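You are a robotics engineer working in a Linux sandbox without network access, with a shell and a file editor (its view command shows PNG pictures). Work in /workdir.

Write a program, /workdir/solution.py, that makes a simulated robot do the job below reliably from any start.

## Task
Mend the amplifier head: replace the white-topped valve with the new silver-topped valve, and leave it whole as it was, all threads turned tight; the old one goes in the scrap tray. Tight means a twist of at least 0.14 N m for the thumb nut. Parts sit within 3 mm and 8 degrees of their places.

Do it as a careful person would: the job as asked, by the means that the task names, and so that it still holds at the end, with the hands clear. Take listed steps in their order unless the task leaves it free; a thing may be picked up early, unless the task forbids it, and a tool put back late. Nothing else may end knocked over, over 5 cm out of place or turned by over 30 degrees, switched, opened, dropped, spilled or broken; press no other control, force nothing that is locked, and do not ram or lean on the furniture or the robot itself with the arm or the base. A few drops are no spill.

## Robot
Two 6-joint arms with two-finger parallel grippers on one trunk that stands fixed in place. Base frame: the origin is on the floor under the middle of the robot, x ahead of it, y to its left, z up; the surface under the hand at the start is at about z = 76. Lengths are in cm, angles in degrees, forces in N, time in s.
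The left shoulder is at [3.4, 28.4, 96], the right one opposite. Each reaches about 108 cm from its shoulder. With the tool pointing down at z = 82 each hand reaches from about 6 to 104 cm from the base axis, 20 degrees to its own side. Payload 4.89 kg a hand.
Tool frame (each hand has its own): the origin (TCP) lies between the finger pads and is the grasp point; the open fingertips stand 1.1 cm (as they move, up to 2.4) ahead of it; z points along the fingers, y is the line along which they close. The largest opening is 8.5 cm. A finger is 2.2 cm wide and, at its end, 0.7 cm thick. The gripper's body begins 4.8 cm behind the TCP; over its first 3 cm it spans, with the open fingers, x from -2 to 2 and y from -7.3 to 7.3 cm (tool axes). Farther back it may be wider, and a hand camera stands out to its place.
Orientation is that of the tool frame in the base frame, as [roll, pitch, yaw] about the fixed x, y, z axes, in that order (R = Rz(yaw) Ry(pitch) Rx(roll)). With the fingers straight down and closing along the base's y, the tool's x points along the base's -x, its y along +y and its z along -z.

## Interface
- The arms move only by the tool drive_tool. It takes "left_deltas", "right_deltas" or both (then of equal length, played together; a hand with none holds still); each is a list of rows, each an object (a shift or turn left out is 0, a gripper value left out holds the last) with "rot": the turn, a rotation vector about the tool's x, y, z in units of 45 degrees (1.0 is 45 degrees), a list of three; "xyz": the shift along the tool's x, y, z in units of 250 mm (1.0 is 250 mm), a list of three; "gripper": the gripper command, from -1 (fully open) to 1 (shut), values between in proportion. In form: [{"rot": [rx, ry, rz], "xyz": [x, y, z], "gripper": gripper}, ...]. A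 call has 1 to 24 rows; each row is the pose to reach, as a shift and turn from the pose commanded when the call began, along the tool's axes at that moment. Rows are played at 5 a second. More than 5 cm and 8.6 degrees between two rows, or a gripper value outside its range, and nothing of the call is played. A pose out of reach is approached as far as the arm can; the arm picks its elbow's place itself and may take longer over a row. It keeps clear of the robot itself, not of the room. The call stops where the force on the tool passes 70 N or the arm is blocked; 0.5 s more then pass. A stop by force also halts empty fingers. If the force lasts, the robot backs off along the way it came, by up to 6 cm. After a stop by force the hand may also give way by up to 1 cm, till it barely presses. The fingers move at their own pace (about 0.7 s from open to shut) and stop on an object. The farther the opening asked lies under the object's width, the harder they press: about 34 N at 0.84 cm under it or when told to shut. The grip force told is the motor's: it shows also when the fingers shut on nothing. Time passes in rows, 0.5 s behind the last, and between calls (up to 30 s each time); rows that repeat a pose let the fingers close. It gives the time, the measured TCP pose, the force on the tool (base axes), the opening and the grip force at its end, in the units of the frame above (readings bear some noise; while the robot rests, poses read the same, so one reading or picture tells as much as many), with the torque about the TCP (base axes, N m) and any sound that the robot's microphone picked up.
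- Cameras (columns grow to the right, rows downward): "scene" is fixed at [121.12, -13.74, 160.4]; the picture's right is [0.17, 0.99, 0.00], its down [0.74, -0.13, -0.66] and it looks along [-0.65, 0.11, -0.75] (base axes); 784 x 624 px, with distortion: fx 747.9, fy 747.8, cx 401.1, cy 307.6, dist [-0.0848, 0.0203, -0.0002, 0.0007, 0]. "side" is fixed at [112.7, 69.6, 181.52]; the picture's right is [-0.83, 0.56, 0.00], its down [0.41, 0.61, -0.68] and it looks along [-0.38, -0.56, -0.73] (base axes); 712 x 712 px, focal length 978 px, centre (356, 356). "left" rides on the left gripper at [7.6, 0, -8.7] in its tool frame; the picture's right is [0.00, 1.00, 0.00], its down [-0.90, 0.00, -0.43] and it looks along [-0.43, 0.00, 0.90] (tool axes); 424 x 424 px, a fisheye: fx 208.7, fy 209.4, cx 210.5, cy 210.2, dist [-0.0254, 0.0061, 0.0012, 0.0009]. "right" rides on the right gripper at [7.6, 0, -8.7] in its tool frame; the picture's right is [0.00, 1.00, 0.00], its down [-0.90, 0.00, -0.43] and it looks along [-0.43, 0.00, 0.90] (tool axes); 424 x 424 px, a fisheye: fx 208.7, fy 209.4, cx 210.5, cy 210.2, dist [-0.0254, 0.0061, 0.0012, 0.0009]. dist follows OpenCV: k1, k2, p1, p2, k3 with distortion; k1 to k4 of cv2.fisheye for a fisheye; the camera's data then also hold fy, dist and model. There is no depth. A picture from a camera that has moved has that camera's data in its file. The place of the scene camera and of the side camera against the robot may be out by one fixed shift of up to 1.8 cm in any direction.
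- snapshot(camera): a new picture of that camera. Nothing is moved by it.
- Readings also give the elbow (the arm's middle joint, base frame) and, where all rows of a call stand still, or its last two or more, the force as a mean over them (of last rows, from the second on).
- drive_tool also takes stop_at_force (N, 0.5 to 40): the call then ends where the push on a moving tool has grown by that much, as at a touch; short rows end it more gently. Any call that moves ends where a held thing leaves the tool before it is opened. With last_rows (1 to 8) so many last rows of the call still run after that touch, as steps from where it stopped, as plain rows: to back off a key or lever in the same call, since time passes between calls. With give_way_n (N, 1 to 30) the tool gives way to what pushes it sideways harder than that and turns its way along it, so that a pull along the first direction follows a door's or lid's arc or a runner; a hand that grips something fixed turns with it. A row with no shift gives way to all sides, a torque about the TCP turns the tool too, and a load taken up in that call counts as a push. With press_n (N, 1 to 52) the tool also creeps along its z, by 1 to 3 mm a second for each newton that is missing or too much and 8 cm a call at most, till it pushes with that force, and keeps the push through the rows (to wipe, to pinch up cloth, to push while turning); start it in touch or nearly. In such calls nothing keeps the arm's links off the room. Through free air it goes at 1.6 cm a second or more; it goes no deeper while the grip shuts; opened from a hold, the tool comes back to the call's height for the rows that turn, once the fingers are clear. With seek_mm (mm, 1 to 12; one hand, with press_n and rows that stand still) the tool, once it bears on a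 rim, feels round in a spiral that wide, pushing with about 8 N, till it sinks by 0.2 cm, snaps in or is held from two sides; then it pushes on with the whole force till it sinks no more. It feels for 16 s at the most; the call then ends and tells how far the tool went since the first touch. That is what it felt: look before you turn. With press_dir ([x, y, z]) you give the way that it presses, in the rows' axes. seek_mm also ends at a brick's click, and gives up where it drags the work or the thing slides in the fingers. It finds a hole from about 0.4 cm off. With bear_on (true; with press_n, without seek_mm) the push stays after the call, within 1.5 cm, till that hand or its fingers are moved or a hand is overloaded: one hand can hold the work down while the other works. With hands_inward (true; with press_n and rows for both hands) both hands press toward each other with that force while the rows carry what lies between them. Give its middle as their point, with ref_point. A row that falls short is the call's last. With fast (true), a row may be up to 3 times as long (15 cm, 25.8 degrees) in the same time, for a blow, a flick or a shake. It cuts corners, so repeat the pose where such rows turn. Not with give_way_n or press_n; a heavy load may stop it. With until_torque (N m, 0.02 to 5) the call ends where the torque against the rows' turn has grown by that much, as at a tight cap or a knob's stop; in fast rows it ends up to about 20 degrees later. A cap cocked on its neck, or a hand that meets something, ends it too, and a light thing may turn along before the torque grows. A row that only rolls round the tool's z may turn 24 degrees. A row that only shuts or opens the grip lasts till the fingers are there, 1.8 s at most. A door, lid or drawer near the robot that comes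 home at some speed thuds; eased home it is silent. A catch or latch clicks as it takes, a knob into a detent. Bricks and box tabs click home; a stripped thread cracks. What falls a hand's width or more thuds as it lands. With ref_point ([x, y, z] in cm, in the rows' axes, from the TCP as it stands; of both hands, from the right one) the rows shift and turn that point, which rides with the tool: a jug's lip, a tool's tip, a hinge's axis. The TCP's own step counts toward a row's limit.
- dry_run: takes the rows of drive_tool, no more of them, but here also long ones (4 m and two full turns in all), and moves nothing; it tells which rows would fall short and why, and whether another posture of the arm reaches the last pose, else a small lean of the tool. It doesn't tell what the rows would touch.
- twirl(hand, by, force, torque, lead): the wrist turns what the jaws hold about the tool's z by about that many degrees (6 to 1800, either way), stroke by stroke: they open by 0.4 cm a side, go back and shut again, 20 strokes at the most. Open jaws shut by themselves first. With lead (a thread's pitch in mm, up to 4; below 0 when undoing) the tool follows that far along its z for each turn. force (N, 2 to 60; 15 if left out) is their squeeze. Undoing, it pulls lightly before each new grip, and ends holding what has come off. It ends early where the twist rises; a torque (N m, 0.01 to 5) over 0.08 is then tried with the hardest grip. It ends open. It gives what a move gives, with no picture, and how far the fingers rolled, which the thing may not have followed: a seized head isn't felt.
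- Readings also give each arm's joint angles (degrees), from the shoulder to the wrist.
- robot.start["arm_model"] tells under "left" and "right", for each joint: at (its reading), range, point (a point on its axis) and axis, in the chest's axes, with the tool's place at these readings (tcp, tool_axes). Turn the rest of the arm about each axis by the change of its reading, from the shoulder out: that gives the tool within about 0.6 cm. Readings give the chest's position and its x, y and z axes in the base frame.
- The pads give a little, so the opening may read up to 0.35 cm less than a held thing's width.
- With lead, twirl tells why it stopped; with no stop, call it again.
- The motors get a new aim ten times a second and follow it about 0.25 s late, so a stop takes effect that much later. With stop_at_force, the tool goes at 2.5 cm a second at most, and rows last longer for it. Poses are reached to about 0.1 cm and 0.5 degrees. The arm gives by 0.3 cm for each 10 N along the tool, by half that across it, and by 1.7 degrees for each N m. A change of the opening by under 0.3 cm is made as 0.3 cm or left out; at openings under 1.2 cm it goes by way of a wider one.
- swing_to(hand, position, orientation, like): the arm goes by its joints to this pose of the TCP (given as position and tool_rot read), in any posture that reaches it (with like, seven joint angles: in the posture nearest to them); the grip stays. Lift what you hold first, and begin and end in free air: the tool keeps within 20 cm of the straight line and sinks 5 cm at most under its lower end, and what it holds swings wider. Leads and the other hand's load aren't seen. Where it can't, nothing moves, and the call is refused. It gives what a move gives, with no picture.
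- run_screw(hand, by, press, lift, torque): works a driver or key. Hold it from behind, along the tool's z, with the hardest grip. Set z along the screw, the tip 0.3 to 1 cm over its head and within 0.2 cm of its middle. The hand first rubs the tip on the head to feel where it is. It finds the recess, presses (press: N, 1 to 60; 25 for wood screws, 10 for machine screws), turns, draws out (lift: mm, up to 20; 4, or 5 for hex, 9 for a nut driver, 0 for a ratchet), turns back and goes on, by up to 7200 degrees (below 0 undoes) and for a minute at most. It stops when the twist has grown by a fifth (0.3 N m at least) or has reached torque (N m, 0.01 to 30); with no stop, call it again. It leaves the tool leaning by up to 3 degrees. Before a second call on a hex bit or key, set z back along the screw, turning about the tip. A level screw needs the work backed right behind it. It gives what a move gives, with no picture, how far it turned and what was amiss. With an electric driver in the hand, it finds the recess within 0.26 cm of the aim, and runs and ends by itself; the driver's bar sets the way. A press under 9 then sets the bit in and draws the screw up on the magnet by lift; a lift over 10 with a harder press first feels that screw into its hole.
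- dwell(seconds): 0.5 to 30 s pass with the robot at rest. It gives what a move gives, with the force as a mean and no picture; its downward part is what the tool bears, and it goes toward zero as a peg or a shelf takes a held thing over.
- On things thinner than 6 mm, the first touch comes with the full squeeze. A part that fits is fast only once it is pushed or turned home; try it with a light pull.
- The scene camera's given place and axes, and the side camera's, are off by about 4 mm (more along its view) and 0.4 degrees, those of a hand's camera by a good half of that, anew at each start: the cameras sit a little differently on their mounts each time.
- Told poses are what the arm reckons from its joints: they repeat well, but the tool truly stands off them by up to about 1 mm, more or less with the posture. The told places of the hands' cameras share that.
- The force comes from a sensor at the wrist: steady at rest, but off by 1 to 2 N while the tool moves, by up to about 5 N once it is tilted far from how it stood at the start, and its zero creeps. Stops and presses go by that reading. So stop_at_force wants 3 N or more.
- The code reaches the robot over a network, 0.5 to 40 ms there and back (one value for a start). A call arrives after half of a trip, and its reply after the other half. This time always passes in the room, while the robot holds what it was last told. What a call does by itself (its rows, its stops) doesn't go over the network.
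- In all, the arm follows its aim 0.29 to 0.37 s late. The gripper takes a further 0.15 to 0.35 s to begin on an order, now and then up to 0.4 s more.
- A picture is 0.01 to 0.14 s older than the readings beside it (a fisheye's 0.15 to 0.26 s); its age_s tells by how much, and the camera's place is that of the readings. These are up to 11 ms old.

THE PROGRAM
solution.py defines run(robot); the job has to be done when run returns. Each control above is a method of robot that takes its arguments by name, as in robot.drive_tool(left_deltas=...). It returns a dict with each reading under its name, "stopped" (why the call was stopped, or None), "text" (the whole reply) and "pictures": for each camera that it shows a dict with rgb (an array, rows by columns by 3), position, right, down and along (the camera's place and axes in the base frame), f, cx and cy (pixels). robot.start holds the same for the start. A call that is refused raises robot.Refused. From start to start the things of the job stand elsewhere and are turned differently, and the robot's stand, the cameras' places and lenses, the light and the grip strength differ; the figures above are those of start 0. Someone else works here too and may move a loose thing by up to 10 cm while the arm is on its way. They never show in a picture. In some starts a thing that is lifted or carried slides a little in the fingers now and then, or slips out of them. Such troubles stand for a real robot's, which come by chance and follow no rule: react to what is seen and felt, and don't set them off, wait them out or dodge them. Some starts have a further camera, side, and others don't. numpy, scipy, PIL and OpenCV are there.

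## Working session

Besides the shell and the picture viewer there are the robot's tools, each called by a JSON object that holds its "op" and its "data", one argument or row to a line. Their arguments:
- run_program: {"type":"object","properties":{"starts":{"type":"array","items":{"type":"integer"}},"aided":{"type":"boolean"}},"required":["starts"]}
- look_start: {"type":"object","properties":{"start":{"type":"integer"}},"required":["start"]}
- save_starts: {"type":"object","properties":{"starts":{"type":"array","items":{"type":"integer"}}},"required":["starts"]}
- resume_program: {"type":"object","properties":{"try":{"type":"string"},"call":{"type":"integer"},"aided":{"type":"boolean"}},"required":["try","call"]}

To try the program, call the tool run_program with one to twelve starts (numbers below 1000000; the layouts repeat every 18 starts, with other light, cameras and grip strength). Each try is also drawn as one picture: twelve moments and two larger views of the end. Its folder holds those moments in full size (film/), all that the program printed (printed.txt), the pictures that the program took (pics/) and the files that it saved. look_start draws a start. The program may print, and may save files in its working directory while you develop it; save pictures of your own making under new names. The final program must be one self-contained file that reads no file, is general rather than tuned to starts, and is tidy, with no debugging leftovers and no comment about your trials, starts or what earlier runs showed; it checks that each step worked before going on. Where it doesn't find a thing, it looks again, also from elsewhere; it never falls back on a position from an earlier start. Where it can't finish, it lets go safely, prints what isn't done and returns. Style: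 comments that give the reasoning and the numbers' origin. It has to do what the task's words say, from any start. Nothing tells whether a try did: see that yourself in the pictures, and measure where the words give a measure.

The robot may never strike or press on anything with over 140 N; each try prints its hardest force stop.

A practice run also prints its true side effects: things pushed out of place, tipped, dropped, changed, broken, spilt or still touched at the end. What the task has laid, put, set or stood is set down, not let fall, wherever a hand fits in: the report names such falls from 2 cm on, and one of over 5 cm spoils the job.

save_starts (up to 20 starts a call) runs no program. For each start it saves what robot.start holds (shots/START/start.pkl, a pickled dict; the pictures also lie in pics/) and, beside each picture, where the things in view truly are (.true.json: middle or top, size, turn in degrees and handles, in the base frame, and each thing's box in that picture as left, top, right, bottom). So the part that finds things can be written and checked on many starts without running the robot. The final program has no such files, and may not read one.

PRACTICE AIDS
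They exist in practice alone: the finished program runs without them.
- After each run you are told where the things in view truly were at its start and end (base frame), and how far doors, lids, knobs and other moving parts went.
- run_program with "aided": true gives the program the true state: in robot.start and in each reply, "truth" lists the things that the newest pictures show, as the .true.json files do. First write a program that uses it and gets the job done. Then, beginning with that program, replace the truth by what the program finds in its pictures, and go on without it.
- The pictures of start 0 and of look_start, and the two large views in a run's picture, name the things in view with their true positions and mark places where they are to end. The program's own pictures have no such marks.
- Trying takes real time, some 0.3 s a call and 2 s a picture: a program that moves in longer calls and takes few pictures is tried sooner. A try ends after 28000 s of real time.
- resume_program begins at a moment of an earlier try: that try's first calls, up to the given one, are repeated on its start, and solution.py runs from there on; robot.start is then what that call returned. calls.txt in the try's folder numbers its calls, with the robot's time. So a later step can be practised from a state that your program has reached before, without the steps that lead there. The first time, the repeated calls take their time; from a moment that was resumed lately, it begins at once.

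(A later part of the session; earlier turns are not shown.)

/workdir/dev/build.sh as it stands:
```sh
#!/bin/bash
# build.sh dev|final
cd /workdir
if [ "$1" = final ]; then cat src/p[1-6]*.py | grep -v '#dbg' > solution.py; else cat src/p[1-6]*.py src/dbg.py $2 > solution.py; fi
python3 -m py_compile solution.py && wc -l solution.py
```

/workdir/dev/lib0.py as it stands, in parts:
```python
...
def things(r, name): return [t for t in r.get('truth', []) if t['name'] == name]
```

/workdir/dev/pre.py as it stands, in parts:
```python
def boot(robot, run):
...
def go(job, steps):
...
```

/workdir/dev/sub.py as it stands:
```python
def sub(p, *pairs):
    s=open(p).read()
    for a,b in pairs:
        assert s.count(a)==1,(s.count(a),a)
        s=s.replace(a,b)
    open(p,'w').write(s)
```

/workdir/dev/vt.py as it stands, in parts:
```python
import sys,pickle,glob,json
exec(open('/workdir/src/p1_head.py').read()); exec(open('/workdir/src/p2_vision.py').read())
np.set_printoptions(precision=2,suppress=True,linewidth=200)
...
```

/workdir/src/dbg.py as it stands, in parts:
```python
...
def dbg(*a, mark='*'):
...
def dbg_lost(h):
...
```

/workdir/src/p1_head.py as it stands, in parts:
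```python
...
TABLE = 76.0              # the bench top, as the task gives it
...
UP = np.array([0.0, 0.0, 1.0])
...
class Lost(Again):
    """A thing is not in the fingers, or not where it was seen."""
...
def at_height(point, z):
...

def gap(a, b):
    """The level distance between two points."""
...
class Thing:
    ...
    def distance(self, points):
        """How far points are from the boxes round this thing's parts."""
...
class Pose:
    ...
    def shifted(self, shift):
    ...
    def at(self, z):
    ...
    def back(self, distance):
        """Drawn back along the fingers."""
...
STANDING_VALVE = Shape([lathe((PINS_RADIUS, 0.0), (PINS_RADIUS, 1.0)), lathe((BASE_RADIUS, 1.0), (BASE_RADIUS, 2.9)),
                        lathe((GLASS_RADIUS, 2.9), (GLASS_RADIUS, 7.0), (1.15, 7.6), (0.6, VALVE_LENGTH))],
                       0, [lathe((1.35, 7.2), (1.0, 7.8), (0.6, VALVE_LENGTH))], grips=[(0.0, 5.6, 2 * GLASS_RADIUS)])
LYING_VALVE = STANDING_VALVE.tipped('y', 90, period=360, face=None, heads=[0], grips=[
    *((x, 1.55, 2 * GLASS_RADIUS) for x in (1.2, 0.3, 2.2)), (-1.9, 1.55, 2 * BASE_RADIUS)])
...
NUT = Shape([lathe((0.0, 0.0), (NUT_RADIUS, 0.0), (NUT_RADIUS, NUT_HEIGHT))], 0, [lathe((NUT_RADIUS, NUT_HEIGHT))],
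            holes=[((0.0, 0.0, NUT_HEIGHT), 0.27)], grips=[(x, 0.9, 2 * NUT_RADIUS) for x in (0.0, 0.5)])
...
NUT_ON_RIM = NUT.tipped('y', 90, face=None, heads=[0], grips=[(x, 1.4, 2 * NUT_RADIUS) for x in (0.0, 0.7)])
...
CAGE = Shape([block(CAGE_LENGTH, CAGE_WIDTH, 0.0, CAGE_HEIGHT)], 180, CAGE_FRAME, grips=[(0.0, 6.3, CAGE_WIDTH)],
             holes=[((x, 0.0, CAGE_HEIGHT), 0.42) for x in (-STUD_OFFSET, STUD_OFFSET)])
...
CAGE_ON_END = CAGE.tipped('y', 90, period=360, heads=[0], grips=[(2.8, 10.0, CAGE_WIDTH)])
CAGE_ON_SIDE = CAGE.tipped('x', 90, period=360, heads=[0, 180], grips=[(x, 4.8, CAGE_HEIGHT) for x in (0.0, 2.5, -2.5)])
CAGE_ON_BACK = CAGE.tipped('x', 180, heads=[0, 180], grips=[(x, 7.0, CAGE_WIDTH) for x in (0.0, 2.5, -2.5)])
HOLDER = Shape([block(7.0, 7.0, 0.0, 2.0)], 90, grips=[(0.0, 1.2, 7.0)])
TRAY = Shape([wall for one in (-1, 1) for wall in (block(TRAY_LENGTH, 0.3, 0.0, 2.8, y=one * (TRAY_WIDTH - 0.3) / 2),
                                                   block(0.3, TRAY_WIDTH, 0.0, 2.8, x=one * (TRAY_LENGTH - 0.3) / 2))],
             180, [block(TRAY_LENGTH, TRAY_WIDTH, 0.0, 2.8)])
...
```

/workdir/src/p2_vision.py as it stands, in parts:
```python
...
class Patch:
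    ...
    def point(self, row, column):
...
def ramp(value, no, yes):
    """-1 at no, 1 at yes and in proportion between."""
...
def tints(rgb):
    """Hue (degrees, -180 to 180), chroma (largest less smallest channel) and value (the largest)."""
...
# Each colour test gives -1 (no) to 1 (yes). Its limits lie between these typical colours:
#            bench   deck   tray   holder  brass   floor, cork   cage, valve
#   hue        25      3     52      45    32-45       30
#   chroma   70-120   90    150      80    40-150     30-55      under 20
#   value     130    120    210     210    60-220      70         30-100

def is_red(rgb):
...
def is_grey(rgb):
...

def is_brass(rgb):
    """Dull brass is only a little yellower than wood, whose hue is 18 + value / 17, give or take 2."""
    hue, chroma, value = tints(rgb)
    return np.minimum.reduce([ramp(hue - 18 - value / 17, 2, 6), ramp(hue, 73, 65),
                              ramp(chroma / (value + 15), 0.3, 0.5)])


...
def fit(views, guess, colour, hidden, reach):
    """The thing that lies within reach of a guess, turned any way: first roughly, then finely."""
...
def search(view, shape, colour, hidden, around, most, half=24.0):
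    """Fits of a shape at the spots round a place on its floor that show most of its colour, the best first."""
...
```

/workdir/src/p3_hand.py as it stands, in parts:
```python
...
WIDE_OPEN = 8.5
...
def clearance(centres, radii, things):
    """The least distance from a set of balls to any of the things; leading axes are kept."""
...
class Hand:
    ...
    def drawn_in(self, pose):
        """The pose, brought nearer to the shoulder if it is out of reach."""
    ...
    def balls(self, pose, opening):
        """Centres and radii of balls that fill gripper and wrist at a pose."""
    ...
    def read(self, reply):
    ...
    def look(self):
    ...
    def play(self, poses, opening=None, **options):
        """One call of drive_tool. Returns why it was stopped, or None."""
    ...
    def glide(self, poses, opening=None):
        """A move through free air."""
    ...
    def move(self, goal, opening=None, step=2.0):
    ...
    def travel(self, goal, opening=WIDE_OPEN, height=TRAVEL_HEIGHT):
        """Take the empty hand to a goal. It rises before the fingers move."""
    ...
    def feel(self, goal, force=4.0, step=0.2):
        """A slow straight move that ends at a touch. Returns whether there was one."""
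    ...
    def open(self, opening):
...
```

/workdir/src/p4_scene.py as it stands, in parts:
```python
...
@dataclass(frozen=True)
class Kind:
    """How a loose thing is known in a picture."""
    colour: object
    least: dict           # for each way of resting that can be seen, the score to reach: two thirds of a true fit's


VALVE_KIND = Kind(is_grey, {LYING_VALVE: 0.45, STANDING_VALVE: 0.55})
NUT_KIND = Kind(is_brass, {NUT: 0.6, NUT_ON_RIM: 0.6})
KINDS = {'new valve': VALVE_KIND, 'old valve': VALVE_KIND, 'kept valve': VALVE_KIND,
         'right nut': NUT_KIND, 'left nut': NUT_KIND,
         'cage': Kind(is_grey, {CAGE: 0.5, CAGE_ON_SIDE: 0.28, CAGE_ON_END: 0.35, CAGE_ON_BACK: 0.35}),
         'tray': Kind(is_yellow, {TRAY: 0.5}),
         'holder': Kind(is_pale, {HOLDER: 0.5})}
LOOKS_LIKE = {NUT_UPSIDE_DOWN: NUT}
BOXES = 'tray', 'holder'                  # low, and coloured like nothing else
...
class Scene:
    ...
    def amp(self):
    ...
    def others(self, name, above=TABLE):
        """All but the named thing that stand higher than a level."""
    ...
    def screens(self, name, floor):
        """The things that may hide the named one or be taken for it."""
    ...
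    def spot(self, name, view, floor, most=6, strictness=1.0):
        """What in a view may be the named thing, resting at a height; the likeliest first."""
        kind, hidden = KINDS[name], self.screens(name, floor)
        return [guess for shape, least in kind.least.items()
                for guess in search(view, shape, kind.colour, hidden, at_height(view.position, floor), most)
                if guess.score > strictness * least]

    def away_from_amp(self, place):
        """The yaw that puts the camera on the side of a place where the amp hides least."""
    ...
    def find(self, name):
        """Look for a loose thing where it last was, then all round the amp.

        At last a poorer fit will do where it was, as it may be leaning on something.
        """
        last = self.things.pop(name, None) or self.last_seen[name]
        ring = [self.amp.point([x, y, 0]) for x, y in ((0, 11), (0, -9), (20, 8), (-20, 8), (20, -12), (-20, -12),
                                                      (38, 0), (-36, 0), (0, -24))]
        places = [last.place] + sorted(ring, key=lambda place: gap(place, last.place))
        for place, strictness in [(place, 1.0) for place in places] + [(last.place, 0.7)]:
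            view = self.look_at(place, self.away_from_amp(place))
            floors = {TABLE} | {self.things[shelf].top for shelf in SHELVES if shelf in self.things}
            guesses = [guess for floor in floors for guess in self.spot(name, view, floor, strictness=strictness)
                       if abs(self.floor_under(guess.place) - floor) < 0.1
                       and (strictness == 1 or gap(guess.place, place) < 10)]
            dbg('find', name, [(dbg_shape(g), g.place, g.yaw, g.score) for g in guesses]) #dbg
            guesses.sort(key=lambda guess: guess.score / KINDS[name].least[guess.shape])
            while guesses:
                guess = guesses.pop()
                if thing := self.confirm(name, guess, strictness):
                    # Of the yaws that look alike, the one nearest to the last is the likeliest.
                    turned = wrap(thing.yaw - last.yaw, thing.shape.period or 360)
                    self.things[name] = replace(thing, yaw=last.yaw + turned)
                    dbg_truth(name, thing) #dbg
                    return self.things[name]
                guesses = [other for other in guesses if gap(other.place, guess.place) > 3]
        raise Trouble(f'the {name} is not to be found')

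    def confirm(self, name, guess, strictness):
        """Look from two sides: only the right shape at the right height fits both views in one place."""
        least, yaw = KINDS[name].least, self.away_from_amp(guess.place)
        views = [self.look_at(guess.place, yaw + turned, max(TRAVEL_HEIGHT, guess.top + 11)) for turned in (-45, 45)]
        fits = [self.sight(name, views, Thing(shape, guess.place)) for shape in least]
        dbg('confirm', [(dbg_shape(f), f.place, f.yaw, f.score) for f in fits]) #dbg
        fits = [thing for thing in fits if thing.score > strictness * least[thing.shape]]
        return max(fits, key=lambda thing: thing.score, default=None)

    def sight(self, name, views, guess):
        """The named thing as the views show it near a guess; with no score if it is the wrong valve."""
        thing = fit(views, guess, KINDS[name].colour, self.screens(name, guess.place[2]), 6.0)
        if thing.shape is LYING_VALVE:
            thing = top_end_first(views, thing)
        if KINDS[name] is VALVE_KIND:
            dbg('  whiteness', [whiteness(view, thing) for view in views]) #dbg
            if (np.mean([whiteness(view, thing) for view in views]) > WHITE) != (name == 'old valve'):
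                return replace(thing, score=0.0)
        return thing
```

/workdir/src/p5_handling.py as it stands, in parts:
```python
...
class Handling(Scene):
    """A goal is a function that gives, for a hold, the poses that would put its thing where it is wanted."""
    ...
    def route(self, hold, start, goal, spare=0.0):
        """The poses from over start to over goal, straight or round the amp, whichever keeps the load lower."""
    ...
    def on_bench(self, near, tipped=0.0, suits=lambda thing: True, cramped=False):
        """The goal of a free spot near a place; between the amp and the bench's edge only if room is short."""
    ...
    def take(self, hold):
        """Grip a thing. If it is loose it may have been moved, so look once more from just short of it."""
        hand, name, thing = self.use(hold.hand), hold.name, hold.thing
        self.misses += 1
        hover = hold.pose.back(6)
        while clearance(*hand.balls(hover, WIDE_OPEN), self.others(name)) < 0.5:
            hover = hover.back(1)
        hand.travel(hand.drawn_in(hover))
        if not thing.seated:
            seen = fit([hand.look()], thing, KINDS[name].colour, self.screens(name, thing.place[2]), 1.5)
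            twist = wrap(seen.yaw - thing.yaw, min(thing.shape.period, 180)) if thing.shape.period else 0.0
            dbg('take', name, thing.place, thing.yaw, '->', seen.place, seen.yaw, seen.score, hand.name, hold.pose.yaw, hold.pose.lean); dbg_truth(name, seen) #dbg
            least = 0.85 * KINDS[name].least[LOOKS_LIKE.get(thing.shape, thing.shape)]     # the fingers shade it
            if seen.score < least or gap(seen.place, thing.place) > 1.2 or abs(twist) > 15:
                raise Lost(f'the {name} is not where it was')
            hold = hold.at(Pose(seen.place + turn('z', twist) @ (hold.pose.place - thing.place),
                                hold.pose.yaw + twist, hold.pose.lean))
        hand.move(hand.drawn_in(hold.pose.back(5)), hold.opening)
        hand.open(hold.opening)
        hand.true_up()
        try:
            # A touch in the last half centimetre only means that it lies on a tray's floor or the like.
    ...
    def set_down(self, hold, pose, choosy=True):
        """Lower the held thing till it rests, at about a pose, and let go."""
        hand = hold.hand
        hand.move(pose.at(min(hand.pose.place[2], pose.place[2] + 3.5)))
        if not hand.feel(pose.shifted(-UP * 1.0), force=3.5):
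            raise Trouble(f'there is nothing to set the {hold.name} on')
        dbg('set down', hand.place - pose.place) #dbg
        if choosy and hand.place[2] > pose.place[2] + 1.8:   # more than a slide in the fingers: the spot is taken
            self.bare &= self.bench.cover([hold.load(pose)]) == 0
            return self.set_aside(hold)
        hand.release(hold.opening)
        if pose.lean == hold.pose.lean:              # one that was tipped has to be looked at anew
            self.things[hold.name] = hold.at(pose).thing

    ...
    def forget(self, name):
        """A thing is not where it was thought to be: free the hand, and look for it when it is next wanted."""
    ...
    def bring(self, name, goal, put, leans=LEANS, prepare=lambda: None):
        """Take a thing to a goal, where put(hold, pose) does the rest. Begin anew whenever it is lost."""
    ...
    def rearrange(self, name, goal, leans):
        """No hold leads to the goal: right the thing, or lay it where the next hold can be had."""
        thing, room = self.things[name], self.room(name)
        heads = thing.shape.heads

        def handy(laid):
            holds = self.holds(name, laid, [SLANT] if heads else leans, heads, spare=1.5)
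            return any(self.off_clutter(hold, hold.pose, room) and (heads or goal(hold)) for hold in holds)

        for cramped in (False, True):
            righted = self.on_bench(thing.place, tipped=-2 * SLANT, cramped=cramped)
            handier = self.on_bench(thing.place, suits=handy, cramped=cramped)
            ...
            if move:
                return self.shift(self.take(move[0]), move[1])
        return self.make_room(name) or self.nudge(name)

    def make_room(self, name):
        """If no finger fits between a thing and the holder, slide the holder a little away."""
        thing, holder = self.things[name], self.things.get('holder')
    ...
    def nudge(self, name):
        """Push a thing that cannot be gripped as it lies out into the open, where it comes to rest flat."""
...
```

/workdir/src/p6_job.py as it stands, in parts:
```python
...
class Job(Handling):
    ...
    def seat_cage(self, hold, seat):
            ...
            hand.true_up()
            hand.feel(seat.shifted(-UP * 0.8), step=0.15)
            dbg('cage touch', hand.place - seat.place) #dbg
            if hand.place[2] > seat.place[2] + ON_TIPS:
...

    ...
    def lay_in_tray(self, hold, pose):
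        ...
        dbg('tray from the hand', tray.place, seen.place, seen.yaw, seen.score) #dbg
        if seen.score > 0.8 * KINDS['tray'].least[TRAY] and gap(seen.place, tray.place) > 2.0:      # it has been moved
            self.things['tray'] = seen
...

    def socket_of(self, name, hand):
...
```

```bash
cd /workdir; grep -n "KINDS\|_KIND\|LOOKS_LIKE" src/*.py | cut -c1-170; python3 - <<'E'
exec(open('dev/sub.py').read())
sub('src/p2_vision.py',
("""#            bench   deck   tray   holder  brass   floor, cork   cage, valve
#   hue        25      3     52      45    32-45       30
#   chroma   70-120   90    150      80    40-150     30-55      under 20
#   value     130    120    210     210    60-220      70         30-100
""", """#            bench   deck   tray   holder  brass   floor, cork   cage, valve   white top
#   hue        25      3     52      45    32-45       30
#   chroma   70-120   90    150      80    40-150     30-55      under 20      under 45
#   value     130    120    210     210    60-220      70         30-100       160-220
"""),
("""def is_brass(rgb):
""", """def is_white(rgb):
    _, chroma, value = tints(rgb)
    return np.minimum(ramp(value - chroma, 70, 120), ramp(chroma / (value + 1), 0.38, 0.28))


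def is_grey_or_white(rgb):
    return np.maximum(is_grey(rgb), is_white(rgb))


def is_brass(rgb):
"""))
sub('src/p4_scene.py',
("""class Kind:
    \"\"\"How a loose thing is known in a picture.\"\"\"
    colour: object
    least: dict           # for each way of resting that can be seen, the score to reach: two thirds of a true fit's


VALVE_KIND = Kind(is_grey, {LYING_VALVE: 0.45, STANDING_VALVE: 0.55})
NUT_KIND = Kind(is_brass, {NUT: 0.6, NUT_ON_RIM: 0.6})
KINDS = {'new valve': VALVE_KIND, 'old valve': VALVE_KIND, 'kept valve': VALVE_KIND,
         'right nut': NUT_KIND, 'left nut': NUT_KIND,
         'cage': Kind(is_grey, {CAGE: 0.5, CAGE_ON_SIDE: 0.28, CAGE_ON_END: 0.35, CAGE_ON_BACK: 0.35}),
         'tray': Kind(is_yellow, {TRAY: 0.5}),
         'holder': Kind(is_pale, {HOLDER: 0.5})}
""", """class Sign:
    \"\"\"How a shape is known in a picture.\"\"\"
    colour: object
    least: float          # the score to reach: two thirds of a true fit's


# For each loose thing, the ways of resting that can be told apart.
SILVERED = {LYING_VALVE: Sign(is_grey, 0.45), STANDING_VALVE: Sign(is_grey, 0.55)}
BRASS = {NUT: Sign(is_brass, 0.6), NUT_ON_RIM: Sign(is_brass, 0.6)}
SIGNS = {'new valve': SILVERED, 'kept valve': SILVERED, 'right nut': BRASS, 'left nut': BRASS,
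         'old valve': {LYING_VALVE: Sign(is_grey_or_white, 0.45), STANDING_VALVE: Sign(is_white, 0.55)},
         'cage': {CAGE: Sign(is_grey, 0.5), CAGE_ON_SIDE: Sign(is_grey, 0.28),
                  CAGE_ON_END: Sign(is_grey, 0.35), CAGE_ON_BACK: Sign(is_grey, 0.35)},
         'tray': {TRAY: Sign(is_yellow, 0.5)},
         'holder': {HOLDER: Sign(is_pale, 0.5)}}
"""),
("""        \"\"\"What in a view may be the named thing, resting at a height; the likeliest first.\"\"\"
        kind, hidden = KINDS[name], self.screens(name, floor)
        return [guess for shape, least in kind.least.items()
                for guess in search(view, shape, kind.colour, hidden, at_height(view.position, floor), most)
                if guess.score > strictness * least]
""", """        \"\"\"What in a view may be the named thing, resting at a height; for each shape the likeliest first.\"\"\"
        hidden = self.screens(name, floor)
        return [guess for shape, sign in SIGNS[name].items()
                for guess in search(view, shape, sign.colour, hidden, at_height(view.position, floor), most)
                if guess.score > strictness * sign.least]
"""),
("""            guesses.sort(key=lambda guess: guess.score / KINDS[name].least[guess.shape])
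""", """            guesses.sort(key=lambda guess: guess.score / SIGNS[name][guess.shape].least - gap(guess.place, place) / 40)
"""),
("""        least, yaw = KINDS[name].least, self.away_from_amp(guess.place)
""", """        signs, yaw = SIGNS[name], self.away_from_amp(guess.place)
"""),
("for shape in least]", "for shape in signs]"),
("thing.score > strictness * least[thing.shape]]", "thing.score > strictness * signs[thing.shape].least]"),
("guess, KINDS[name].colour, self", "guess, SIGNS[name][guess.shape].colour, self"),
("if KINDS[name] is VALVE_KIND:", "if STANDING_VALVE in SIGNS[name]:"),
)
sub('src/p5_handling.py',
("""        hover = hold.pose.back(6)
        while clearance(*hand.balls(hover, WIDE_OPEN), self.others(name)) < 0.5:
            hover = hover.back(1)
        hand.travel(hand.drawn_in(hover))
        if not thing.seated:
            seen = fit([hand.look()], thing, KINDS[name].colour, self.screens(name, thing.place[2]), 1.5)
""", """        # Leaning back, the camera would see a thing too much from its side.
        hover = replace(hold.pose, lean=hold.pose.lean if thing.seated else max(hold.pose.lean, 0.0)).back(6)
        while clearance(*hand.balls(hover, WIDE_OPEN), self.others(name)) < 0.5:
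            hover = hover.back(1)
        hand.travel(hand.drawn_in(hover))
        if not thing.seated:
            sign = SIGNS[name][LOOKS_LIKE.get(thing.shape, thing.shape)]
            seen = fit([hand.look()], thing, sign.colour, self.screens(name, thing.place[2]), 1.5)
"""),
("""            least = 0.85 * KINDS[name].least[LOOKS_LIKE.get(thing.shape, thing.shape)]     # the fingers shade it
            if seen.score < least or""", """            if seen.score < 0.85 * sign.least or"""),
("""        return self.make_room(name) or self.nudge(name)

    def make_room(self, name):
""", """        return self.slide_holder_from(name) or self.lift_cage_from(name) or self.nudge(name)

    def lift_cage_from(self, name):
        \"\"\"If a thing has rolled up to the cage where that waits on the bench, put the cage farther off.\"\"\"
        thing, cage = self.things[name], self.things.get('cage')
        if name == 'cage' or cage is None or cage.seated or cage.distance(thing.points).min() > 4.0:
            return False
        farther = self.on_bench(cage.place, suits=lambda moved: moved.distance(thing.points).min() > 7.0, cramped=True)
        self.bring('cage', farther, self.set_down)
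        self.forget(name)
        return True

    def slide_holder_from(self, name):
"""))
sub('src/p6_job.py', ("KINDS['tray'].least[TRAY]", "SIGNS['tray'][TRAY].least"))
E
grep -n "KINDS\|_KIND" src/*.py dev/pre.py; cat src/p[1-6]*.py | grep -v '#dbg' | awk 'length>120 {print length": "$0}'; cat dev/pre.py dev/x4.py > /tmp/x.py; dev/build.sh dev /tmp/x.py
```

```text
src/p4_scene.py:11:VALVE_KIND = Kind(is_grey, {LYING_VALVE: 0.45, STANDING_VALVE: 0.55})
src/p4_scene.py:12:NUT_KIND = Kind(is_brass, {NUT: 0.6, NUT_ON_RIM: 0.6})
src/p4_scene.py:13:KINDS = {'new valve': VALVE_KIND, 'old valve': VALVE_KIND, 'kept valve': VALVE_KIND,
src/p4_scene.py:14:         'right nut': NUT_KIND, 'left nut': NUT_KIND,
src/p4_scene.py:18:LOOKS_LIKE = {NUT_UPSIDE_DOWN: NUT}
src/p4_scene.py:83:        kind, hidden = KINDS[name], self.screens(name, floor)
src/p4_scene.py:173:            guesses.sort(key=lambda guess: guess.score / KINDS[name].least[guess.shape])
src/p4_scene.py:187:        least, yaw = KINDS[name].least, self.away_from_amp(guess.place)
src/p4_scene.py:196:        thing = fit(views, guess, KINDS[name].colour, self.screens(name, guess.place[2]), 6.0)
src/p4_scene.py:199:        if KINDS[name] is VALVE_KIND:
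src/p5_handling.py:140:            seen = fit([hand.look()], thing, KINDS[name].colour, self.screens(name, thing.place[2]), 1.5)
src/p5_handling.py:143:            least = 0.85 * KINDS[name].least[LOOKS_LIKE.get(thing.shape, thing.shape)]     # the fingers shade it
src/p6_job.py:218:        if seen.score > 0.8 * KINDS['tray'].least[TRAY] and gap(seen.place, tray.place) > 2.0:      # it has been moved
1781 solution.py
```

{"op": "resume_program", "data": {
  "try": "034_start38",
  "call": 197,
  "aided": true
}}

```text
start 38: the program ran to its end; ended at 532 s after 70 calls; force stops 0; side effects: none; picture: runs/039_start38/film.png
truly, at the start (base frame, cm): valve cage middle [78.5, -5.0, 85.0], turned -90.0 degrees; silver-topped valve middle [78.5, -2.8, 84.2], turned -90.0 degrees; silver-topped valve middle [73.7, 17.5, 77.5], turned -52.0 degrees; thumb nut middle [78.5, 0.4, 89.5], turned -90.0 degrees; thumb nut middle [78.5, -10.4, 89.5], turned -90.0 degrees; white-topped valve middle [78.5, -7.2, 84.2], turned -90.0 degrees; scrap top [79.1, -32.6, 76.4], turned -128.0 degrees; scrap tray middle [79.1, -32.6, 77.4], turned -128.0 degrees; amp head middle [77.8, -5.0, 83.1], turned -90.0 degrees; valve holder middle [67.4, 20.8, 77.0], turned -76.0 degrees
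truly, at the end (base frame, cm): valve cage middle [90.4, 7.5, 80.0], turned -60.0 degrees; silver-topped valve middle [78.5, -2.8, 84.2], turned -90.0 degrees; silver-topped valve middle [73.7, 17.5, 77.5], turned -52.0 degrees; thumb nut middle [79.8, 5.2, 86.7], turned -113.0 degrees; thumb nut middle [79.8, -15.2, 85.7], turned -157.0 degrees; white-topped valve middle [79.1, -32.4, 78.0], turned 160.0 degrees; scrap top [79.1, -32.6, 76.4], turned -128.0 degrees
415.2 034_start38 A
done
end [('silver-', array([78.5, -2.8, 84.2]), -90.0, 0), ('silver-', array([73.7, 17.5, 77.5]), -52.0, 93), ('white-t', array([ 79.1, -32.4,  78. ]), 160.0, 92)]
```

{"op": "resume_program", "data": {
  "try": "034_start39",
  "call": 198,
  "aided": true
}}

```text
start 39: the program ran to its end; ended at 575 s after 71 calls; force stops 0; side effects: none; picture: runs/040_start39/film.png
truly, at the start (base frame, cm): valve cage middle [68.5, -5.0, 85.0], turned -90.0 degrees; silver-topped valve middle [68.5, -2.8, 84.2], turned -90.0 degrees; silver-topped valve middle [69.5, 27.1, 77.6], turned 137.0 degrees; thumb nut middle [68.5, 0.4, 89.5], turned -90.0 degrees; thumb nut middle [68.5, -10.4, 89.5], turned -90.0 degrees; white-topped valve middle [68.5, -7.2, 84.2], turned -90.0 degrees; scrap top [71.0, -32.5, 76.4], turned -73.0 degrees; scrap tray middle [71.0, -32.5, 77.4], turned -73.0 degrees; amp head middle [67.8, -5.0, 83.1], turned -90.0 degrees; valve holder middle [69.0, 18.5, 77.0], turned -90.0 degrees; cross screwdriver middle [85.0, -31.0, 77.5], turned -82.0 degrees
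truly, at the end (base frame, cm): valve cage middle [83.0, 4.4, 80.0], turned -90.0 degrees; silver-topped valve middle [68.5, -2.8, 84.2], turned -90.0 degrees; silver-topped valve middle [69.5, 27.1, 77.6], turned 137.0 degrees; thumb nut middle [69.8, 5.1, 86.7], turned -37.0 degrees; thumb nut middle [69.8, -15.3, 85.7], turned -23.0 degrees; white-topped valve middle [71.2, -32.1, 78.0], turned 5.0 degrees; scrap top [71.0, -32.5, 76.4], turned -73.0 degrees; scrap tray middle [71.0, -32.5, 77.4], turned -73.0 degrees
453.6 034_start39 B
done
end [('silver-', array([68.5, -2.8, 84.2]), -90.0, 0), ('silver-', array([69.5, 27.1, 77.6]), 137.0, 92), ('white-t', array([ 71.2, -32.1,  78. ]), 5.0, 92), ('scrap t', array([ 71. , -32.5,  77.4]), -73.0, 0)]
```

{"op": "resume_program", "data": {
  "try": "034_start42",
  "call": 198,
  "aided": true
}}

```text
start 42: the program ran to its end; ended at 569 s after 73 calls; force stops 0; side effects: none; picture: runs/041_start42/film.png
truly, at the start (base frame, cm): valve cage middle [63.5, 0.0, 85.0], turned -90.0 degrees; silver-topped valve middle [63.5, 2.2, 84.2], turned -90.0 degrees; silver-topped valve middle [70.0, 29.0, 77.6], turned -145.0 degrees; thumb nut middle [63.5, 5.4, 89.5], turned -90.0 degrees; thumb nut middle [63.5, -5.4, 89.5], turned -90.0 degrees; white-topped valve middle [63.5, -2.2, 84.2], turned -90.0 degrees; scrap top [55.8, -26.4, 76.4], turned -74.0 degrees; scrap tray middle [55.8, -26.4, 77.4], turned -74.0 degrees; cross screwdriver middle [80.0, -26.0, 77.5], turned -82.0 degrees; valve holder middle [64.0, 23.5, 77.0], turned -90.0 degrees; flat screwdriver middle [85.5, -26.0, 77.5], turned -86.0 degrees; amp head middle [62.8, 0.0, 83.1], turned -90.0 degrees
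truly, at the end (base frame, cm): valve cage middle [78.6, 9.0, 80.0], turned -90.0 degrees; silver-topped valve middle [63.5, 2.2, 84.2], turned -90.0 degrees; silver-topped valve middle [70.0, 29.0, 77.6], turned -145.0 degrees; thumb nut middle [64.8, 10.1, 86.7], turned -36.0 degrees; thumb nut middle [64.8, -10.2, 85.7], turned -58.0 degrees; white-topped valve middle [55.2, -26.4, 78.0], turned -167.0 degrees; scrap top [55.8, -26.4, 76.4], turned -74.0 degrees; scrap tray middle [55.8, -26.4, 77.4], turned -74.0 degrees; valve holder middle [64.0, 23.5, 77.0], turned -90.0 degrees
448.0 034_start42 C
done
end [('silver-', array([63.5,  2.2, 84.2]), -90.0, 0), ('silver-', array([70. , 29. , 77.6]), -145.0, 92), ('white-t', array([ 55.2, -26.4,  78. ]), -167.0, 92), ('scrap t', array([ 55.8, -26.4,  77.4]), -74.0, 0)]
```

{"op": "resume_program", "data": {
  "try": "034_start44",
  "call": 198,
  "aided": true
}}

```text
start 44: the program ran to its end; ended at 682 s after 138 calls; force stops 0; side effects: none; picture: runs/042_start44/film.png
truly, at the start (base frame, cm): valve cage middle [78.5, -5.0, 85.0], turned -90.0 degrees; silver-topped valve middle [78.5, -2.8, 84.2], turned -90.0 degrees; silver-topped valve middle [70.6, 14.4, 77.6], turned 157.0 degrees; thumb nut middle [78.5, 0.4, 89.5], turned -90.0 degrees; thumb nut middle [78.5, -10.4, 89.5], turned -90.0 degrees; white-topped valve middle [78.5, -7.2, 84.2], turned -90.0 degrees; scrap top [77.0, -31.3, 76.4], turned -71.0 degrees; scrap tray middle [77.0, -31.3, 77.4], turned -71.0 degrees; valve holder middle [79.0, 18.5, 77.0], turned -90.0 degrees; amp head middle [77.8, -5.0, 83.1], turned -90.0 degrees
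truly, at the end (base frame, cm): valve cage middle [89.1, -19.5, 80.0], turned -120.0 degrees; silver-topped valve middle [78.5, -2.8, 84.2], turned -90.0 degrees; silver-topped valve middle [78.5, -7.2, 84.2], turned -44.0 degrees; thumb nut middle [79.9, 5.1, 86.7], turned -35.0 degrees; thumb nut middle [79.8, -15.2, 85.7], turned -78.0 degrees; white-topped valve middle [77.2, -31.9, 78.0], turned -87.0 degrees; scrap top [77.0, -31.3, 76.4], turned -71.0 degrees
445.5 034_start44 E
done
end [('silver-', array([78.5, -2.8, 84.2]), -90.0, 0), ('silver-', array([78.5, -7.2, 84.2]), -44.0, 0), ('white-t', array([ 77.2, -31.9,  78. ]), -87.0, 92)]
```

{"op": "resume_program", "data": {
  "try": "034_start49",
  "call": 198,
  "aided": true
}}

```text
start 49: the program ran to its end; ended at 639 s after 131 calls; force stops 0; side effects: none; picture: runs/043_start49/film.png
truly, at the start (base frame, cm): valve cage middle [68.5, 5.0, 85.0], turned -90.0 degrees; silver-topped valve middle [68.5, 7.2, 84.2], turned -90.0 degrees; silver-topped valve middle [64.1, 37.6, 77.6], turned 127.0 degrees; thumb nut middle [68.5, 10.4, 89.5], turned -90.0 degrees; thumb nut middle [68.5, -0.4, 89.5], turned -90.0 degrees; white-topped valve middle [68.5, 2.8, 84.2], turned -90.0 degrees; scrap top [64.7, -19.4, 76.4], turned -60.0 degrees; scrap tray middle [64.7, -19.4, 77.4], turned -60.0 degrees; valve holder middle [68.5, 28.4, 77.0], turned -85.0 degrees; amp head middle [67.8, 5.0, 83.1], turned -90.0 degrees; cross screwdriver middle [85.0, -21.0, 77.5], turned -82.0 degrees
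truly, at the end (base frame, cm): valve cage middle [84.5, 10.5, 80.0], turned -150.0 degrees; silver-topped valve middle [68.5, 7.2, 84.2], turned -90.0 degrees; silver-topped valve middle [68.5, 2.8, 84.2], turned -166.0 degrees; thumb nut middle [69.8, 15.1, 86.7], turned 23.0 degrees; thumb nut middle [69.8, -5.2, 85.7], turned -158.0 degrees; white-topped valve middle [65.9, -19.5, 77.9], turned 24.0 degrees; scrap top [64.7, -19.4, 76.4], turned -60.0 degrees; valve holder middle [68.5, 28.4, 77.0], turned -85.0 degrees
428.3 034_start49 F
done
end [('silver-', array([68.5,  7.2, 84.2]), -90.0, 0), ('silver-', array([68.5,  2.8, 84.2]), -166.0, 0), ('white-t', array([ 65.9, -19.5,  77.9]), 24.0, 92)]
```

```bash
cd /workdir; python3 - <<'E'
exec(open('dev/sub.py').read())
sub('src/p5_handling.py',
("        if not hand.feel(pose.shifted(-UP * 1.0), force=3.5):\n", "        if not hand.feel(pose.shifted(-UP * 3.0), force=3.5):     # it may have been gripped lower than was meant\n"))
sub('src/p6_job.py',
("""            hand.feel(seat.shifted(-UP * 0.8), step=0.15)
            dbg('cage touch'""", """            hand.feel(seat.shifted(-UP * 2.0), step=0.15)
            dbg('cage touch'"""))
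E
for s in 38 39 42 43 44 49 52 53; do grep -h "STEP take the cage\|STEP put the cage" runs/034_start$s/log.txt | cut -c1-12 | tr '\n' ' '; echo $s; done
cat > dev/x5.py <<'E'
def run(robot):
    t = robot.start['time_s']
    import glob, re
    best = None
    for r, scn in SCN.items():
        for m in re.finditer(r'\[(\d+)\] STEP (take the cage|put the cage)', open(f'/workdir/runs/{r}/log.txt').read()):
            if best is None or abs(int(m.group(1)) - t) < best[0]: best = abs(int(m.group(1)) - t), r, scn, m.group(2)
    _, r, scn, step = best
    print(t, r, scn, step)
    job = boot(robot, r)
    for h in job.hands:
        tr = job.things[f'{h.name} transformer']; job.things[f'{h.name} nut'] = Thing(NUT, at_height(tr.place, tr.top), 90)
    job.last_seen = {'new valve': Thing(LYING_VALVE, job.amp.point([26, 0, 0])), 'tray': Thing(TRAY, job.amp.point([-26, 0, 0]))}
    log = open(f'/workdir/runs/{r}/log.txt').read()
    if step == 'put the cage':
        m = re.search(r'carry cage \w+ \[.*?\] -> \[\s*(\S+)\s+(\S+)\s+\S+\s*\] (\S+)', log)
        job.things['cage'] = Thing(CAGE, at_height([float(m.group(1)), float(m.group(2))], TABLE), float(m.group(3)))
        for n in ('new valve', 'kept valve'): job.things[n] = job.socket_of(n, job.left)
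    real = Handling.carry; st = {'done': False}
    def carry(self, hold, goal):
        if hold.name == 'cage' and not st['done']:
            st['done'] = True
            hand = hold.hand
            self.things.pop(hold.name, None)
            way = self.route(hold, hand.pose, goal)
            lift, steps = scn
            hand.move(hand.pose.shifted(UP * 1.5), step=0.4)
            hand.move(hand.pose.shifted(UP * (lift - 1.5)) if lift else way[0])
            if steps: hand.glide(way[1:steps])
            self.last_seen[hold.name] = hold.at(hand.pose).thing
            w = hand.held_width
            hand.open(w + 0.6); hand.play([hand.pose] * 5); hand.play([hand.pose] * 2, 0.0); hand.held_width = w
            dbg_lost(hand)
            raise Lost('forced')
        return real(self, hold, goal)
    Handling.carry = carry
    go(job, [job.cage_off, job.cage_on] if step == 'take the cage' else [job.cage_on])
SCN = {'034_start38': (4, 0), '034_start39': (8, 0), '034_start42': (0, 0), '034_start43': (0, 3), '034_start44': (0, 99), '034_start49': (0, -3), '034_start52': (0, 6)}
E
cat dev/pre.py dev/x5.py > /tmp/x.py; dev/build.sh dev /tmp/x.py
```

```text
*168 [362] S *288 [602] S 38
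*168 [398] S *287 [613] S 39
*168 [393] S *286 [599] S 42
*168 [376] S *284 [576] S 43
*168 [389] S *287 [594] S 44
*168 [373] S *287 [581] S 49
*168 [375] S *305 [607] S 52
*168 [366] S *286 [573] S 53
1777 solution.py
```

{"op": "resume_program", "data": {
  "try": "034_start38",
  "call": 168,
  "aided": true
}}

```text
start 38: the program ran to its end; ended at 585 s after 100 calls; force stops 0; side effects: none; picture: runs/044_start38/film.png
truly, at the start (base frame, cm): valve cage middle [78.5, -5.0, 85.0], turned -90.0 degrees; silver-topped valve middle [78.5, -2.8, 84.2], turned -90.0 degrees; silver-topped valve middle [73.7, 17.5, 77.5], turned -52.0 degrees; thumb nut middle [78.5, 0.4, 89.5], turned -90.0 degrees; thumb nut middle [78.5, -10.4, 89.5], turned -90.0 degrees; white-topped valve middle [78.5, -7.2, 84.2], turned -90.0 degrees; scrap top [79.1, -32.6, 76.4], turned -128.0 degrees; scrap tray middle [79.1, -32.6, 77.4], turned -128.0 degrees; amp head middle [77.8, -5.0, 83.1], turned -90.0 degrees; valve holder middle [67.4, 20.8, 77.0], turned -76.0 degrees
truly, at the end (base frame, cm): valve cage middle [112.8, 7.2, 79.3], turned -68.0 degrees; silver-topped valve middle [78.5, -2.8, 84.2], turned -90.0 degrees; silver-topped valve middle [73.7, 17.5, 77.5], turned -52.0 degrees; thumb nut middle [79.8, 5.2, 86.7], turned -113.0 degrees; thumb nut middle [79.8, -15.2, 85.7], turned -157.0 degrees; white-topped valve middle [78.5, -7.2, 84.2], turned -90.0 degrees; scrap top [79.1, -32.6, 76.4], turned -128.0 degrees
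361.5 034_start38 (4, 0) take the cage
FAIL Trouble('the cage lies where the fingers do not fit')
```

{"op": "resume_program", "data": {
  "try": "034_start39",
  "call": 168,
  "aided": true
}}

```text
start 39: the program ran to its end; ended at 592 s after 97 calls; force stops 0; side effects: none; picture: runs/045_start39/film.png
truly, at the start (base frame, cm): valve cage middle [68.5, -5.0, 85.0], turned -90.0 degrees; silver-topped valve middle [68.5, -2.8, 84.2], turned -90.0 degrees; silver-topped valve middle [69.5, 27.1, 77.6], turned 137.0 degrees; thumb nut middle [68.5, 0.4, 89.5], turned -90.0 degrees; thumb nut middle [68.5, -10.4, 89.5], turned -90.0 degrees; white-topped valve middle [68.5, -7.2, 84.2], turned -90.0 degrees; scrap top [71.0, -32.5, 76.4], turned -73.0 degrees; scrap tray middle [71.0, -32.5, 77.4], turned -73.0 degrees; amp head middle [67.8, -5.0, 83.1], turned -90.0 degrees; valve holder middle [69.0, 18.5, 77.0], turned -90.0 degrees; cross screwdriver middle [85.0, -31.0, 77.5], turned -82.0 degrees
truly, at the end (base frame, cm): valve cage middle [68.5, -5.1, 85.0], turned -90.0 degrees; silver-topped valve middle [68.5, -2.8, 84.2], turned -90.0 degrees; silver-topped valve middle [69.5, 27.1, 77.6], turned 137.0 degrees; thumb nut middle [69.8, 5.1, 86.7], turned -37.0 degrees; thumb nut middle [69.8, -15.2, 85.7], turned -23.0 degrees; white-topped valve middle [68.5, -7.2, 84.2], turned -90.0 degrees; scrap top [71.0, -32.5, 76.4], turned -73.0 degrees; scrap tray middle [71.0, -32.5, 77.4], turned -73.0 degrees
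397.6 034_start39 (8, 0) take the cage
done
```

{"op": "resume_program", "data": {
  "try": "034_start42",
  "call": 168,
  "aided": true
}}

```text
start 42: the program ran to its end; ended at 581 s after 96 calls; force stops 0; side effects: none; picture: runs/046_start42/film.png
truly, at the start (base frame, cm): valve cage middle [63.5, 0.0, 85.0], turned -90.0 degrees; silver-topped valve middle [63.5, 2.2, 84.2], turned -90.0 degrees; silver-topped valve middle [70.0, 29.0, 77.6], turned -145.0 degrees; thumb nut middle [63.5, 5.4, 89.5], turned -90.0 degrees; thumb nut middle [63.5, -5.4, 89.5], turned -90.0 degrees; white-topped valve middle [63.5, -2.2, 84.2], turned -90.0 degrees; scrap top [55.8, -26.4, 76.4], turned -74.0 degrees; scrap tray middle [55.8, -26.4, 77.4], turned -74.0 degrees; cross screwdriver middle [80.0, -26.0, 77.5], turned -82.0 degrees; valve holder middle [64.0, 23.5, 77.0], turned -90.0 degrees; flat screwdriver middle [85.5, -26.0, 77.5], turned -86.0 degrees; amp head middle [62.8, 0.0, 83.1], turned -90.0 degrees
truly, at the end (base frame, cm): valve cage middle [63.5, 0.0, 85.0], turned -90.0 degrees; silver-topped valve middle [63.5, 2.2, 84.2], turned -90.0 degrees; silver-topped valve middle [70.0, 29.0, 77.6], turned -145.0 degrees; thumb nut middle [64.8, 10.1, 86.7], turned -36.0 degrees; thumb nut middle [64.8, -10.2, 85.7], turned -58.0 degrees; white-topped valve middle [63.5, -2.2, 84.2], turned -90.0 degrees; scrap top [55.8, -26.4, 76.4], turned -74.0 degrees; scrap tray middle [55.8, -26.4, 77.4], turned -74.0 degrees; valve holder middle [64.0, 23.5, 77.0], turned -90.0 degrees
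393.0 034_start42 (0, 0) take the cage
done
```

{"op": "resume_program", "data": {
  "try": "034_start43",
  "call": 168,
  "aided": true
}}

```text
start 43: the program ran to its end; ended at 1027 s after 283 calls; force stops 0; side effects: none; picture: runs/047_start43/film.png
truly, at the start (base frame, cm): valve cage middle [63.5, 0.0, 85.0], turned -90.0 degrees; silver-topped valve middle [63.5, 2.2, 84.2], turned -90.0 degrees; silver-topped valve middle [53.4, 23.0, 77.5], turned 172.0 degrees; thumb nut middle [63.5, 5.4, 89.5], turned -90.0 degrees; thumb nut middle [63.5, -5.4, 89.5], turned -90.0 degrees; white-topped valve middle [63.5, -2.2, 84.2], turned -90.0 degrees; scrap top [69.6, -28.9, 76.4], turned -87.0 degrees; scrap tray middle [69.6, -28.9, 77.4], turned -87.0 degrees; valve holder middle [59.8, 26.5, 77.0], turned -95.0 degrees; amp head middle [62.8, 0.0, 83.1], turned -90.0 degrees; cross screwdriver middle [80.0, -26.0, 77.5], turned -82.0 degrees; flat screwdriver middle [85.5, -26.0, 77.5], turned -86.0 degrees
truly, at the end (base frame, cm): valve cage middle [63.5, -0.1, 85.0], turned -90.0 degrees; silver-topped valve middle [63.5, 2.2, 84.2], turned -90.0 degrees; silver-topped valve middle [53.4, 23.0, 77.5], turned 172.0 degrees; thumb nut middle [64.8, 10.1, 86.7], turned -23.0 degrees; thumb nut middle [64.8, -10.1, 85.7], turned -158.0 degrees; white-topped valve middle [63.5, -2.2, 84.2], turned -90.0 degrees; scrap top [69.6, -28.9, 76.4], turned -87.0 degrees; valve holder middle [59.8, 26.5, 77.0], turned -95.0 degrees; scrap tray middle [69.6, -28.9, 77.4], turned -87.0 degrees
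truly, parts that move: amp volume knob turns from 0 (shut) to 300 (open) degrees: 0 at the start, 0 to 0 on the way, 0 at the end
375.7 034_start43 (0, 3) take the cage
done
```

{"op": "resume_program", "data": {
  "try": "034_start44",
  "call": 287,
  "aided": true
}}

```text
start 44: the program ran to its end; ended at 718 s after 65 calls; force stops 0; side effects: none; picture: runs/048_start44/film.png
truly, at the start (base frame, cm): valve cage middle [78.5, -5.0, 85.0], turned -90.0 degrees; silver-topped valve middle [78.5, -2.8, 84.2], turned -90.0 degrees; silver-topped valve middle [70.6, 14.4, 77.6], turned 157.0 degrees; thumb nut middle [78.5, 0.4, 89.5], turned -90.0 degrees; thumb nut middle [78.5, -10.4, 89.5], turned -90.0 degrees; white-topped valve middle [78.5, -7.2, 84.2], turned -90.0 degrees; scrap top [77.0, -31.3, 76.4], turned -71.0 degrees; scrap tray middle [77.0, -31.3, 77.4], turned -71.0 degrees; valve holder middle [79.0, 18.5, 77.0], turned -90.0 degrees; amp head middle [77.8, -5.0, 83.1], turned -90.0 degrees
truly, at the end (base frame, cm): valve cage middle [78.5, -5.1, 85.0], turned -90.0 degrees; silver-topped valve middle [78.5, -2.8, 84.2], turned -90.0 degrees; silver-topped valve middle [78.5, -7.2, 84.2], turned -38.0 degrees; thumb nut middle [79.9, 5.1, 86.7], turned -35.0 degrees; thumb nut middle [79.8, -15.2, 85.7], turned -78.0 degrees; white-topped valve middle [77.3, -31.7, 78.0], turned -11.0 degrees; scrap top [77.0, -31.3, 76.4], turned -71.0 degrees
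593.8 034_start44 (0, 99) put the cage
done
```

```bash
cd /workdir; grep '^[*!+]' runs/044_start38/log.txt | grep -v "whiteness" | sed -n '2,40p' | cut -c1-250; echo; grep '^[*!+]' runs/047_start43/log.txt | grep "all \|carry\|again\|nudge\|confirm" | cut -c1-200 | head -30
```

```text
*11 [385] cage felt (91.38 91.37)
+20 [398]    held grasp valve ca [-0.07 -0.04  0.  ] w=5.55 yaw -90 tilt 0 hand 90 8
*25 [406] LOST left [78.58 -4.83 92.47] 0.00
*27 [408]   all ((valve ca [78.5 -5.1 85. ] -90.00 0) (silver-t [78.5 -2.8 84.2] -90.00 0) (silver-t [73.7 17.5 77.5] -52.00 93) (thumb nu [79.8  5.2 86.7] -113.00 0) (thumb nu [ 79.8 -15.2  85.7] -157.00 0) (white-to [78.5 -7.2 84.2] -90.00 0))
*27 [408] again cage forced
*35 [424] find cage ((CAGE [78.48 -5.05 81.  ] 89.79 0.88) (CAGE_ON_SIDE [79.42 -5.11 81.  ] 269.88 0.28) (CAGE_ON_BACK [78.47 -5.05 81.  ] 89.72 0.44) (CAGE_ON_BACK [78.86 -3.03 81.  ] 83.65 0.43))
*41 [445] confirm ((CAGE [78.56 -5.   81.  ] 89.96 0.89) (CAGE_ON_SIDE [79.81 -4.74 81.  ] 269.71 0.33) (CAGE_ON_END [78.44 -7.02 81.  ] 270.61 0.30) (CAGE_ON_BACK [78.46 -5.04 81.  ] 90.00 0.49))
*41 [445]   truth cage [78.56 -5.   81.  ] 89.96 (([78.5 -5.1 85. ] -90.00 0))
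*46 [458] take cage [78.56 -5.   81.  ] 89.96 -> [78.8  -4.95 81.  ] 89.74 0.94 left 89.96 8
*46 [458]   truth cage [78.8  -4.95 81.  ] 89.74 (([78.5 -5.1 85. ] -90.00 0))
+51 [466]    held grasp valve ca [-0.2  -0.15  0.  ] w=5.6 yaw -90 tilt 0 hand 90 8
*51 [466] carry cage left [78.8  -4.78 88.49] -> [90.42  7.65 83.49] 119.96 8.00 lowest max 92.70 13
+55 [472]    held carried valve ca [ 0.  -0.1  0. ] w=5.6 yaw -60 tilt 0 hand 120 8
*57 [478] set down [ 0.   -0.1   0.04]
*60 [482] STEP
*65 [486] take cage [90.5  7.5 76. ] 119.96 -> [90.67  7.33 76.  ] 119.72 0.91 left 119.96 8
*65 [486]   truth cage [90.67  7.33 76.  ] 119.72 (([90.5  7.2 80. ] -60.00 0))
+70 [494]    held grasp valve ca [-0.07 -0.03  0.  ] w=5.55 yaw -60 tilt 0 hand 120 8
*70 [494] carry cage left [90.59  7.47 83.49] -> [78.69 -4.74 88.49] 89.86 8.00 lowest max 92.70 13
!73 [498] l 12x [ 78.69  -4.74 100.19] 90 8 err [ 6.87  7.1  -2.77] o=None w=0.72 gf=1.7 f=[0.0, 0.2, 0.0] m=-0.01  stopped in row 6 (left hand)=the held thing left the tool; the commanded pose is now the measured one stopped in row 6 (left hand): th
*73 [498] LOST left [85.56  2.36 97.42] 0.72
*75 [501]   all ((valve ca [112.8   7.2  79.3] -68.00 86) (silver-t [78.5 -2.8 84.2] -90.00 0) (silver-t [73.7 17.5 77.5] -52.00 93) (thumb nu [79.8  5.2 86.7] -113.00 0) (thumb nu [ 79.8 -15.2  85.7] -157.00 0) (white-to [78.5 -7.2 84.2] -90.00 0))
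*75 [501] again cage it has slipped out of the fingers
*83 [517] find cage ()
*89 [542] find cage ((CAGE_ON_SIDE [112.52   7.23  76.  ] 292.10 0.32))
*98 [577] confirm ((CAGE [108.12   7.55  76.  ] 137.22 0.19) (CAGE_ON_SIDE [113.13   7.18  76.  ] 292.25 0.39) (CAGE_ON_END [108.83   8.77  76.  ] 295.69 0.14) (CAGE_ON_BACK [111.67   9.23  76.  ] 111.45 0.19))
*98 [577]   truth cage [113.13   7.18  76.  ] 292.25 (([112.8   7.2  79.3] -68.00 86))
*98 [577] Traceback (most recent call last):
*100 [585] END real 225.19

*29 [427]   all ((valve ca [ 75.4 -11.9  81.3] -1.00 90) (silver-t [63.5  2.2 84.2] -90.00 0) (silver-t [53.4 23.  77.5] 172.00 92) (thumb nu [64.8 10.1 86.7] -23.00 0) (thumb nu [ 64.8 -10.1  85.7] -
*29 [427] again cage forced
*64 [547] confirm ((CAGE [ 77.82 -14.53  76.  ] 87.44 0.29) (CAGE_ON_SIDE [ 73.98 -11.85  76.  ] 178.57 0.32) (CAGE_ON_END [ 77.03 -11.9   76.  ] 89.30 0.24) (CAGE_ON_BACK [ 73.54 -13.31  76.  ] 9.41 
*68 [555] again cage the cage is not where it was
*80 [586] confirm ((CAGE [ 77.58 -14.7   76.  ] 87.99 0.28) (CAGE_ON_SIDE [ 76.12 -11.81  76.  ] 179.12 0.29) (CAGE_ON_END [ 77.07 -11.94  76.  ] 88.75 0.27) (CAGE_ON_BACK [ 73.55 -13.21  76.  ] 8.97 
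*84 [594] again cage the cage is not where it was
*96 [624] confirm ((CAGE [ 77.83 -14.72  76.  ] 87.95 0.30) (CAGE_ON_SIDE [ 73.94 -11.73  76.  ] 178.17 0.35) (CAGE_ON_END [ 77.83 -11.9   76.  ] 91.07 0.25) (CAGE_ON_BACK [ 74.09 -13.1   76.  ] 8.71 
*96 [624] nudge cage [ 66.24 -18.96  80.87] [ 75.13 -10.62  80.87]
*114 [678] confirm ((CAGE [82.56 -5.   76.  ] 176.23 0.25) (CAGE_ON_SIDE [82.88 -6.13 76.  ] 175.86 0.54) (CAGE_ON_END [85.87 -5.29 76.  ] 174.04 0.22) (CAGE_ON_BACK [82.6  -5.01 76.  ] -3.70 0.14))
*123 [694] carry cage right [82.84 -6.18 81.31] -> [78.5   7.5  81.31] -4.14 0.00 lowest max 81.20 11
*143 [727] carry cage left [78.7   7.28 81.31] -> [78.5   9.   81.31] -94.14 0.00 lowest max 81.20 14
*162 [756] carry cage left [78.51  8.71 81.16] -> [78.67 11.35 83.06] -94.14 -45.00 lowest max 82.01 14
*183 [810] confirm ((CAGE [75.21  8.88 76.  ] -3.54 0.53) (CAGE_ON_SIDE [81.15  7.63 76.  ] 171.59 0.15) (CAGE_ON_END [78.61  8.92 76.  ] 354.80 0.61) (CAGE_ON_BACK [75.59  9.22 76.  ] 174.04 0.28))
*192 [826] carry cage left [81.42  8.66 87.2 ] -> [79.67  6.46 87.2 ] -65.20 0.00 lowest max 81.20 10
*212 [860] carry cage right [79.87  5.81 86.85] -> [76.62  4.87 83.65] 84.80 -45.00 lowest max 92.70 57
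*236 [928] confirm ((CAGE [77.12  8.93 76.  ] 84.64 0.81) (CAGE_ON_SIDE [75.75  9.05 76.  ] 84.78 0.29) (CAGE_ON_END [77.26 11.24 76.  ] 86.01 0.27) (CAGE_ON_BACK [77.04  8.96 76.  ] 84.47 0.40))
*245 [941] carry cage left [77.05  8.96 83.5 ] -> [63.52 -0.06 88.5 ] -90.29 0.00 lowest max 92.70 13
```

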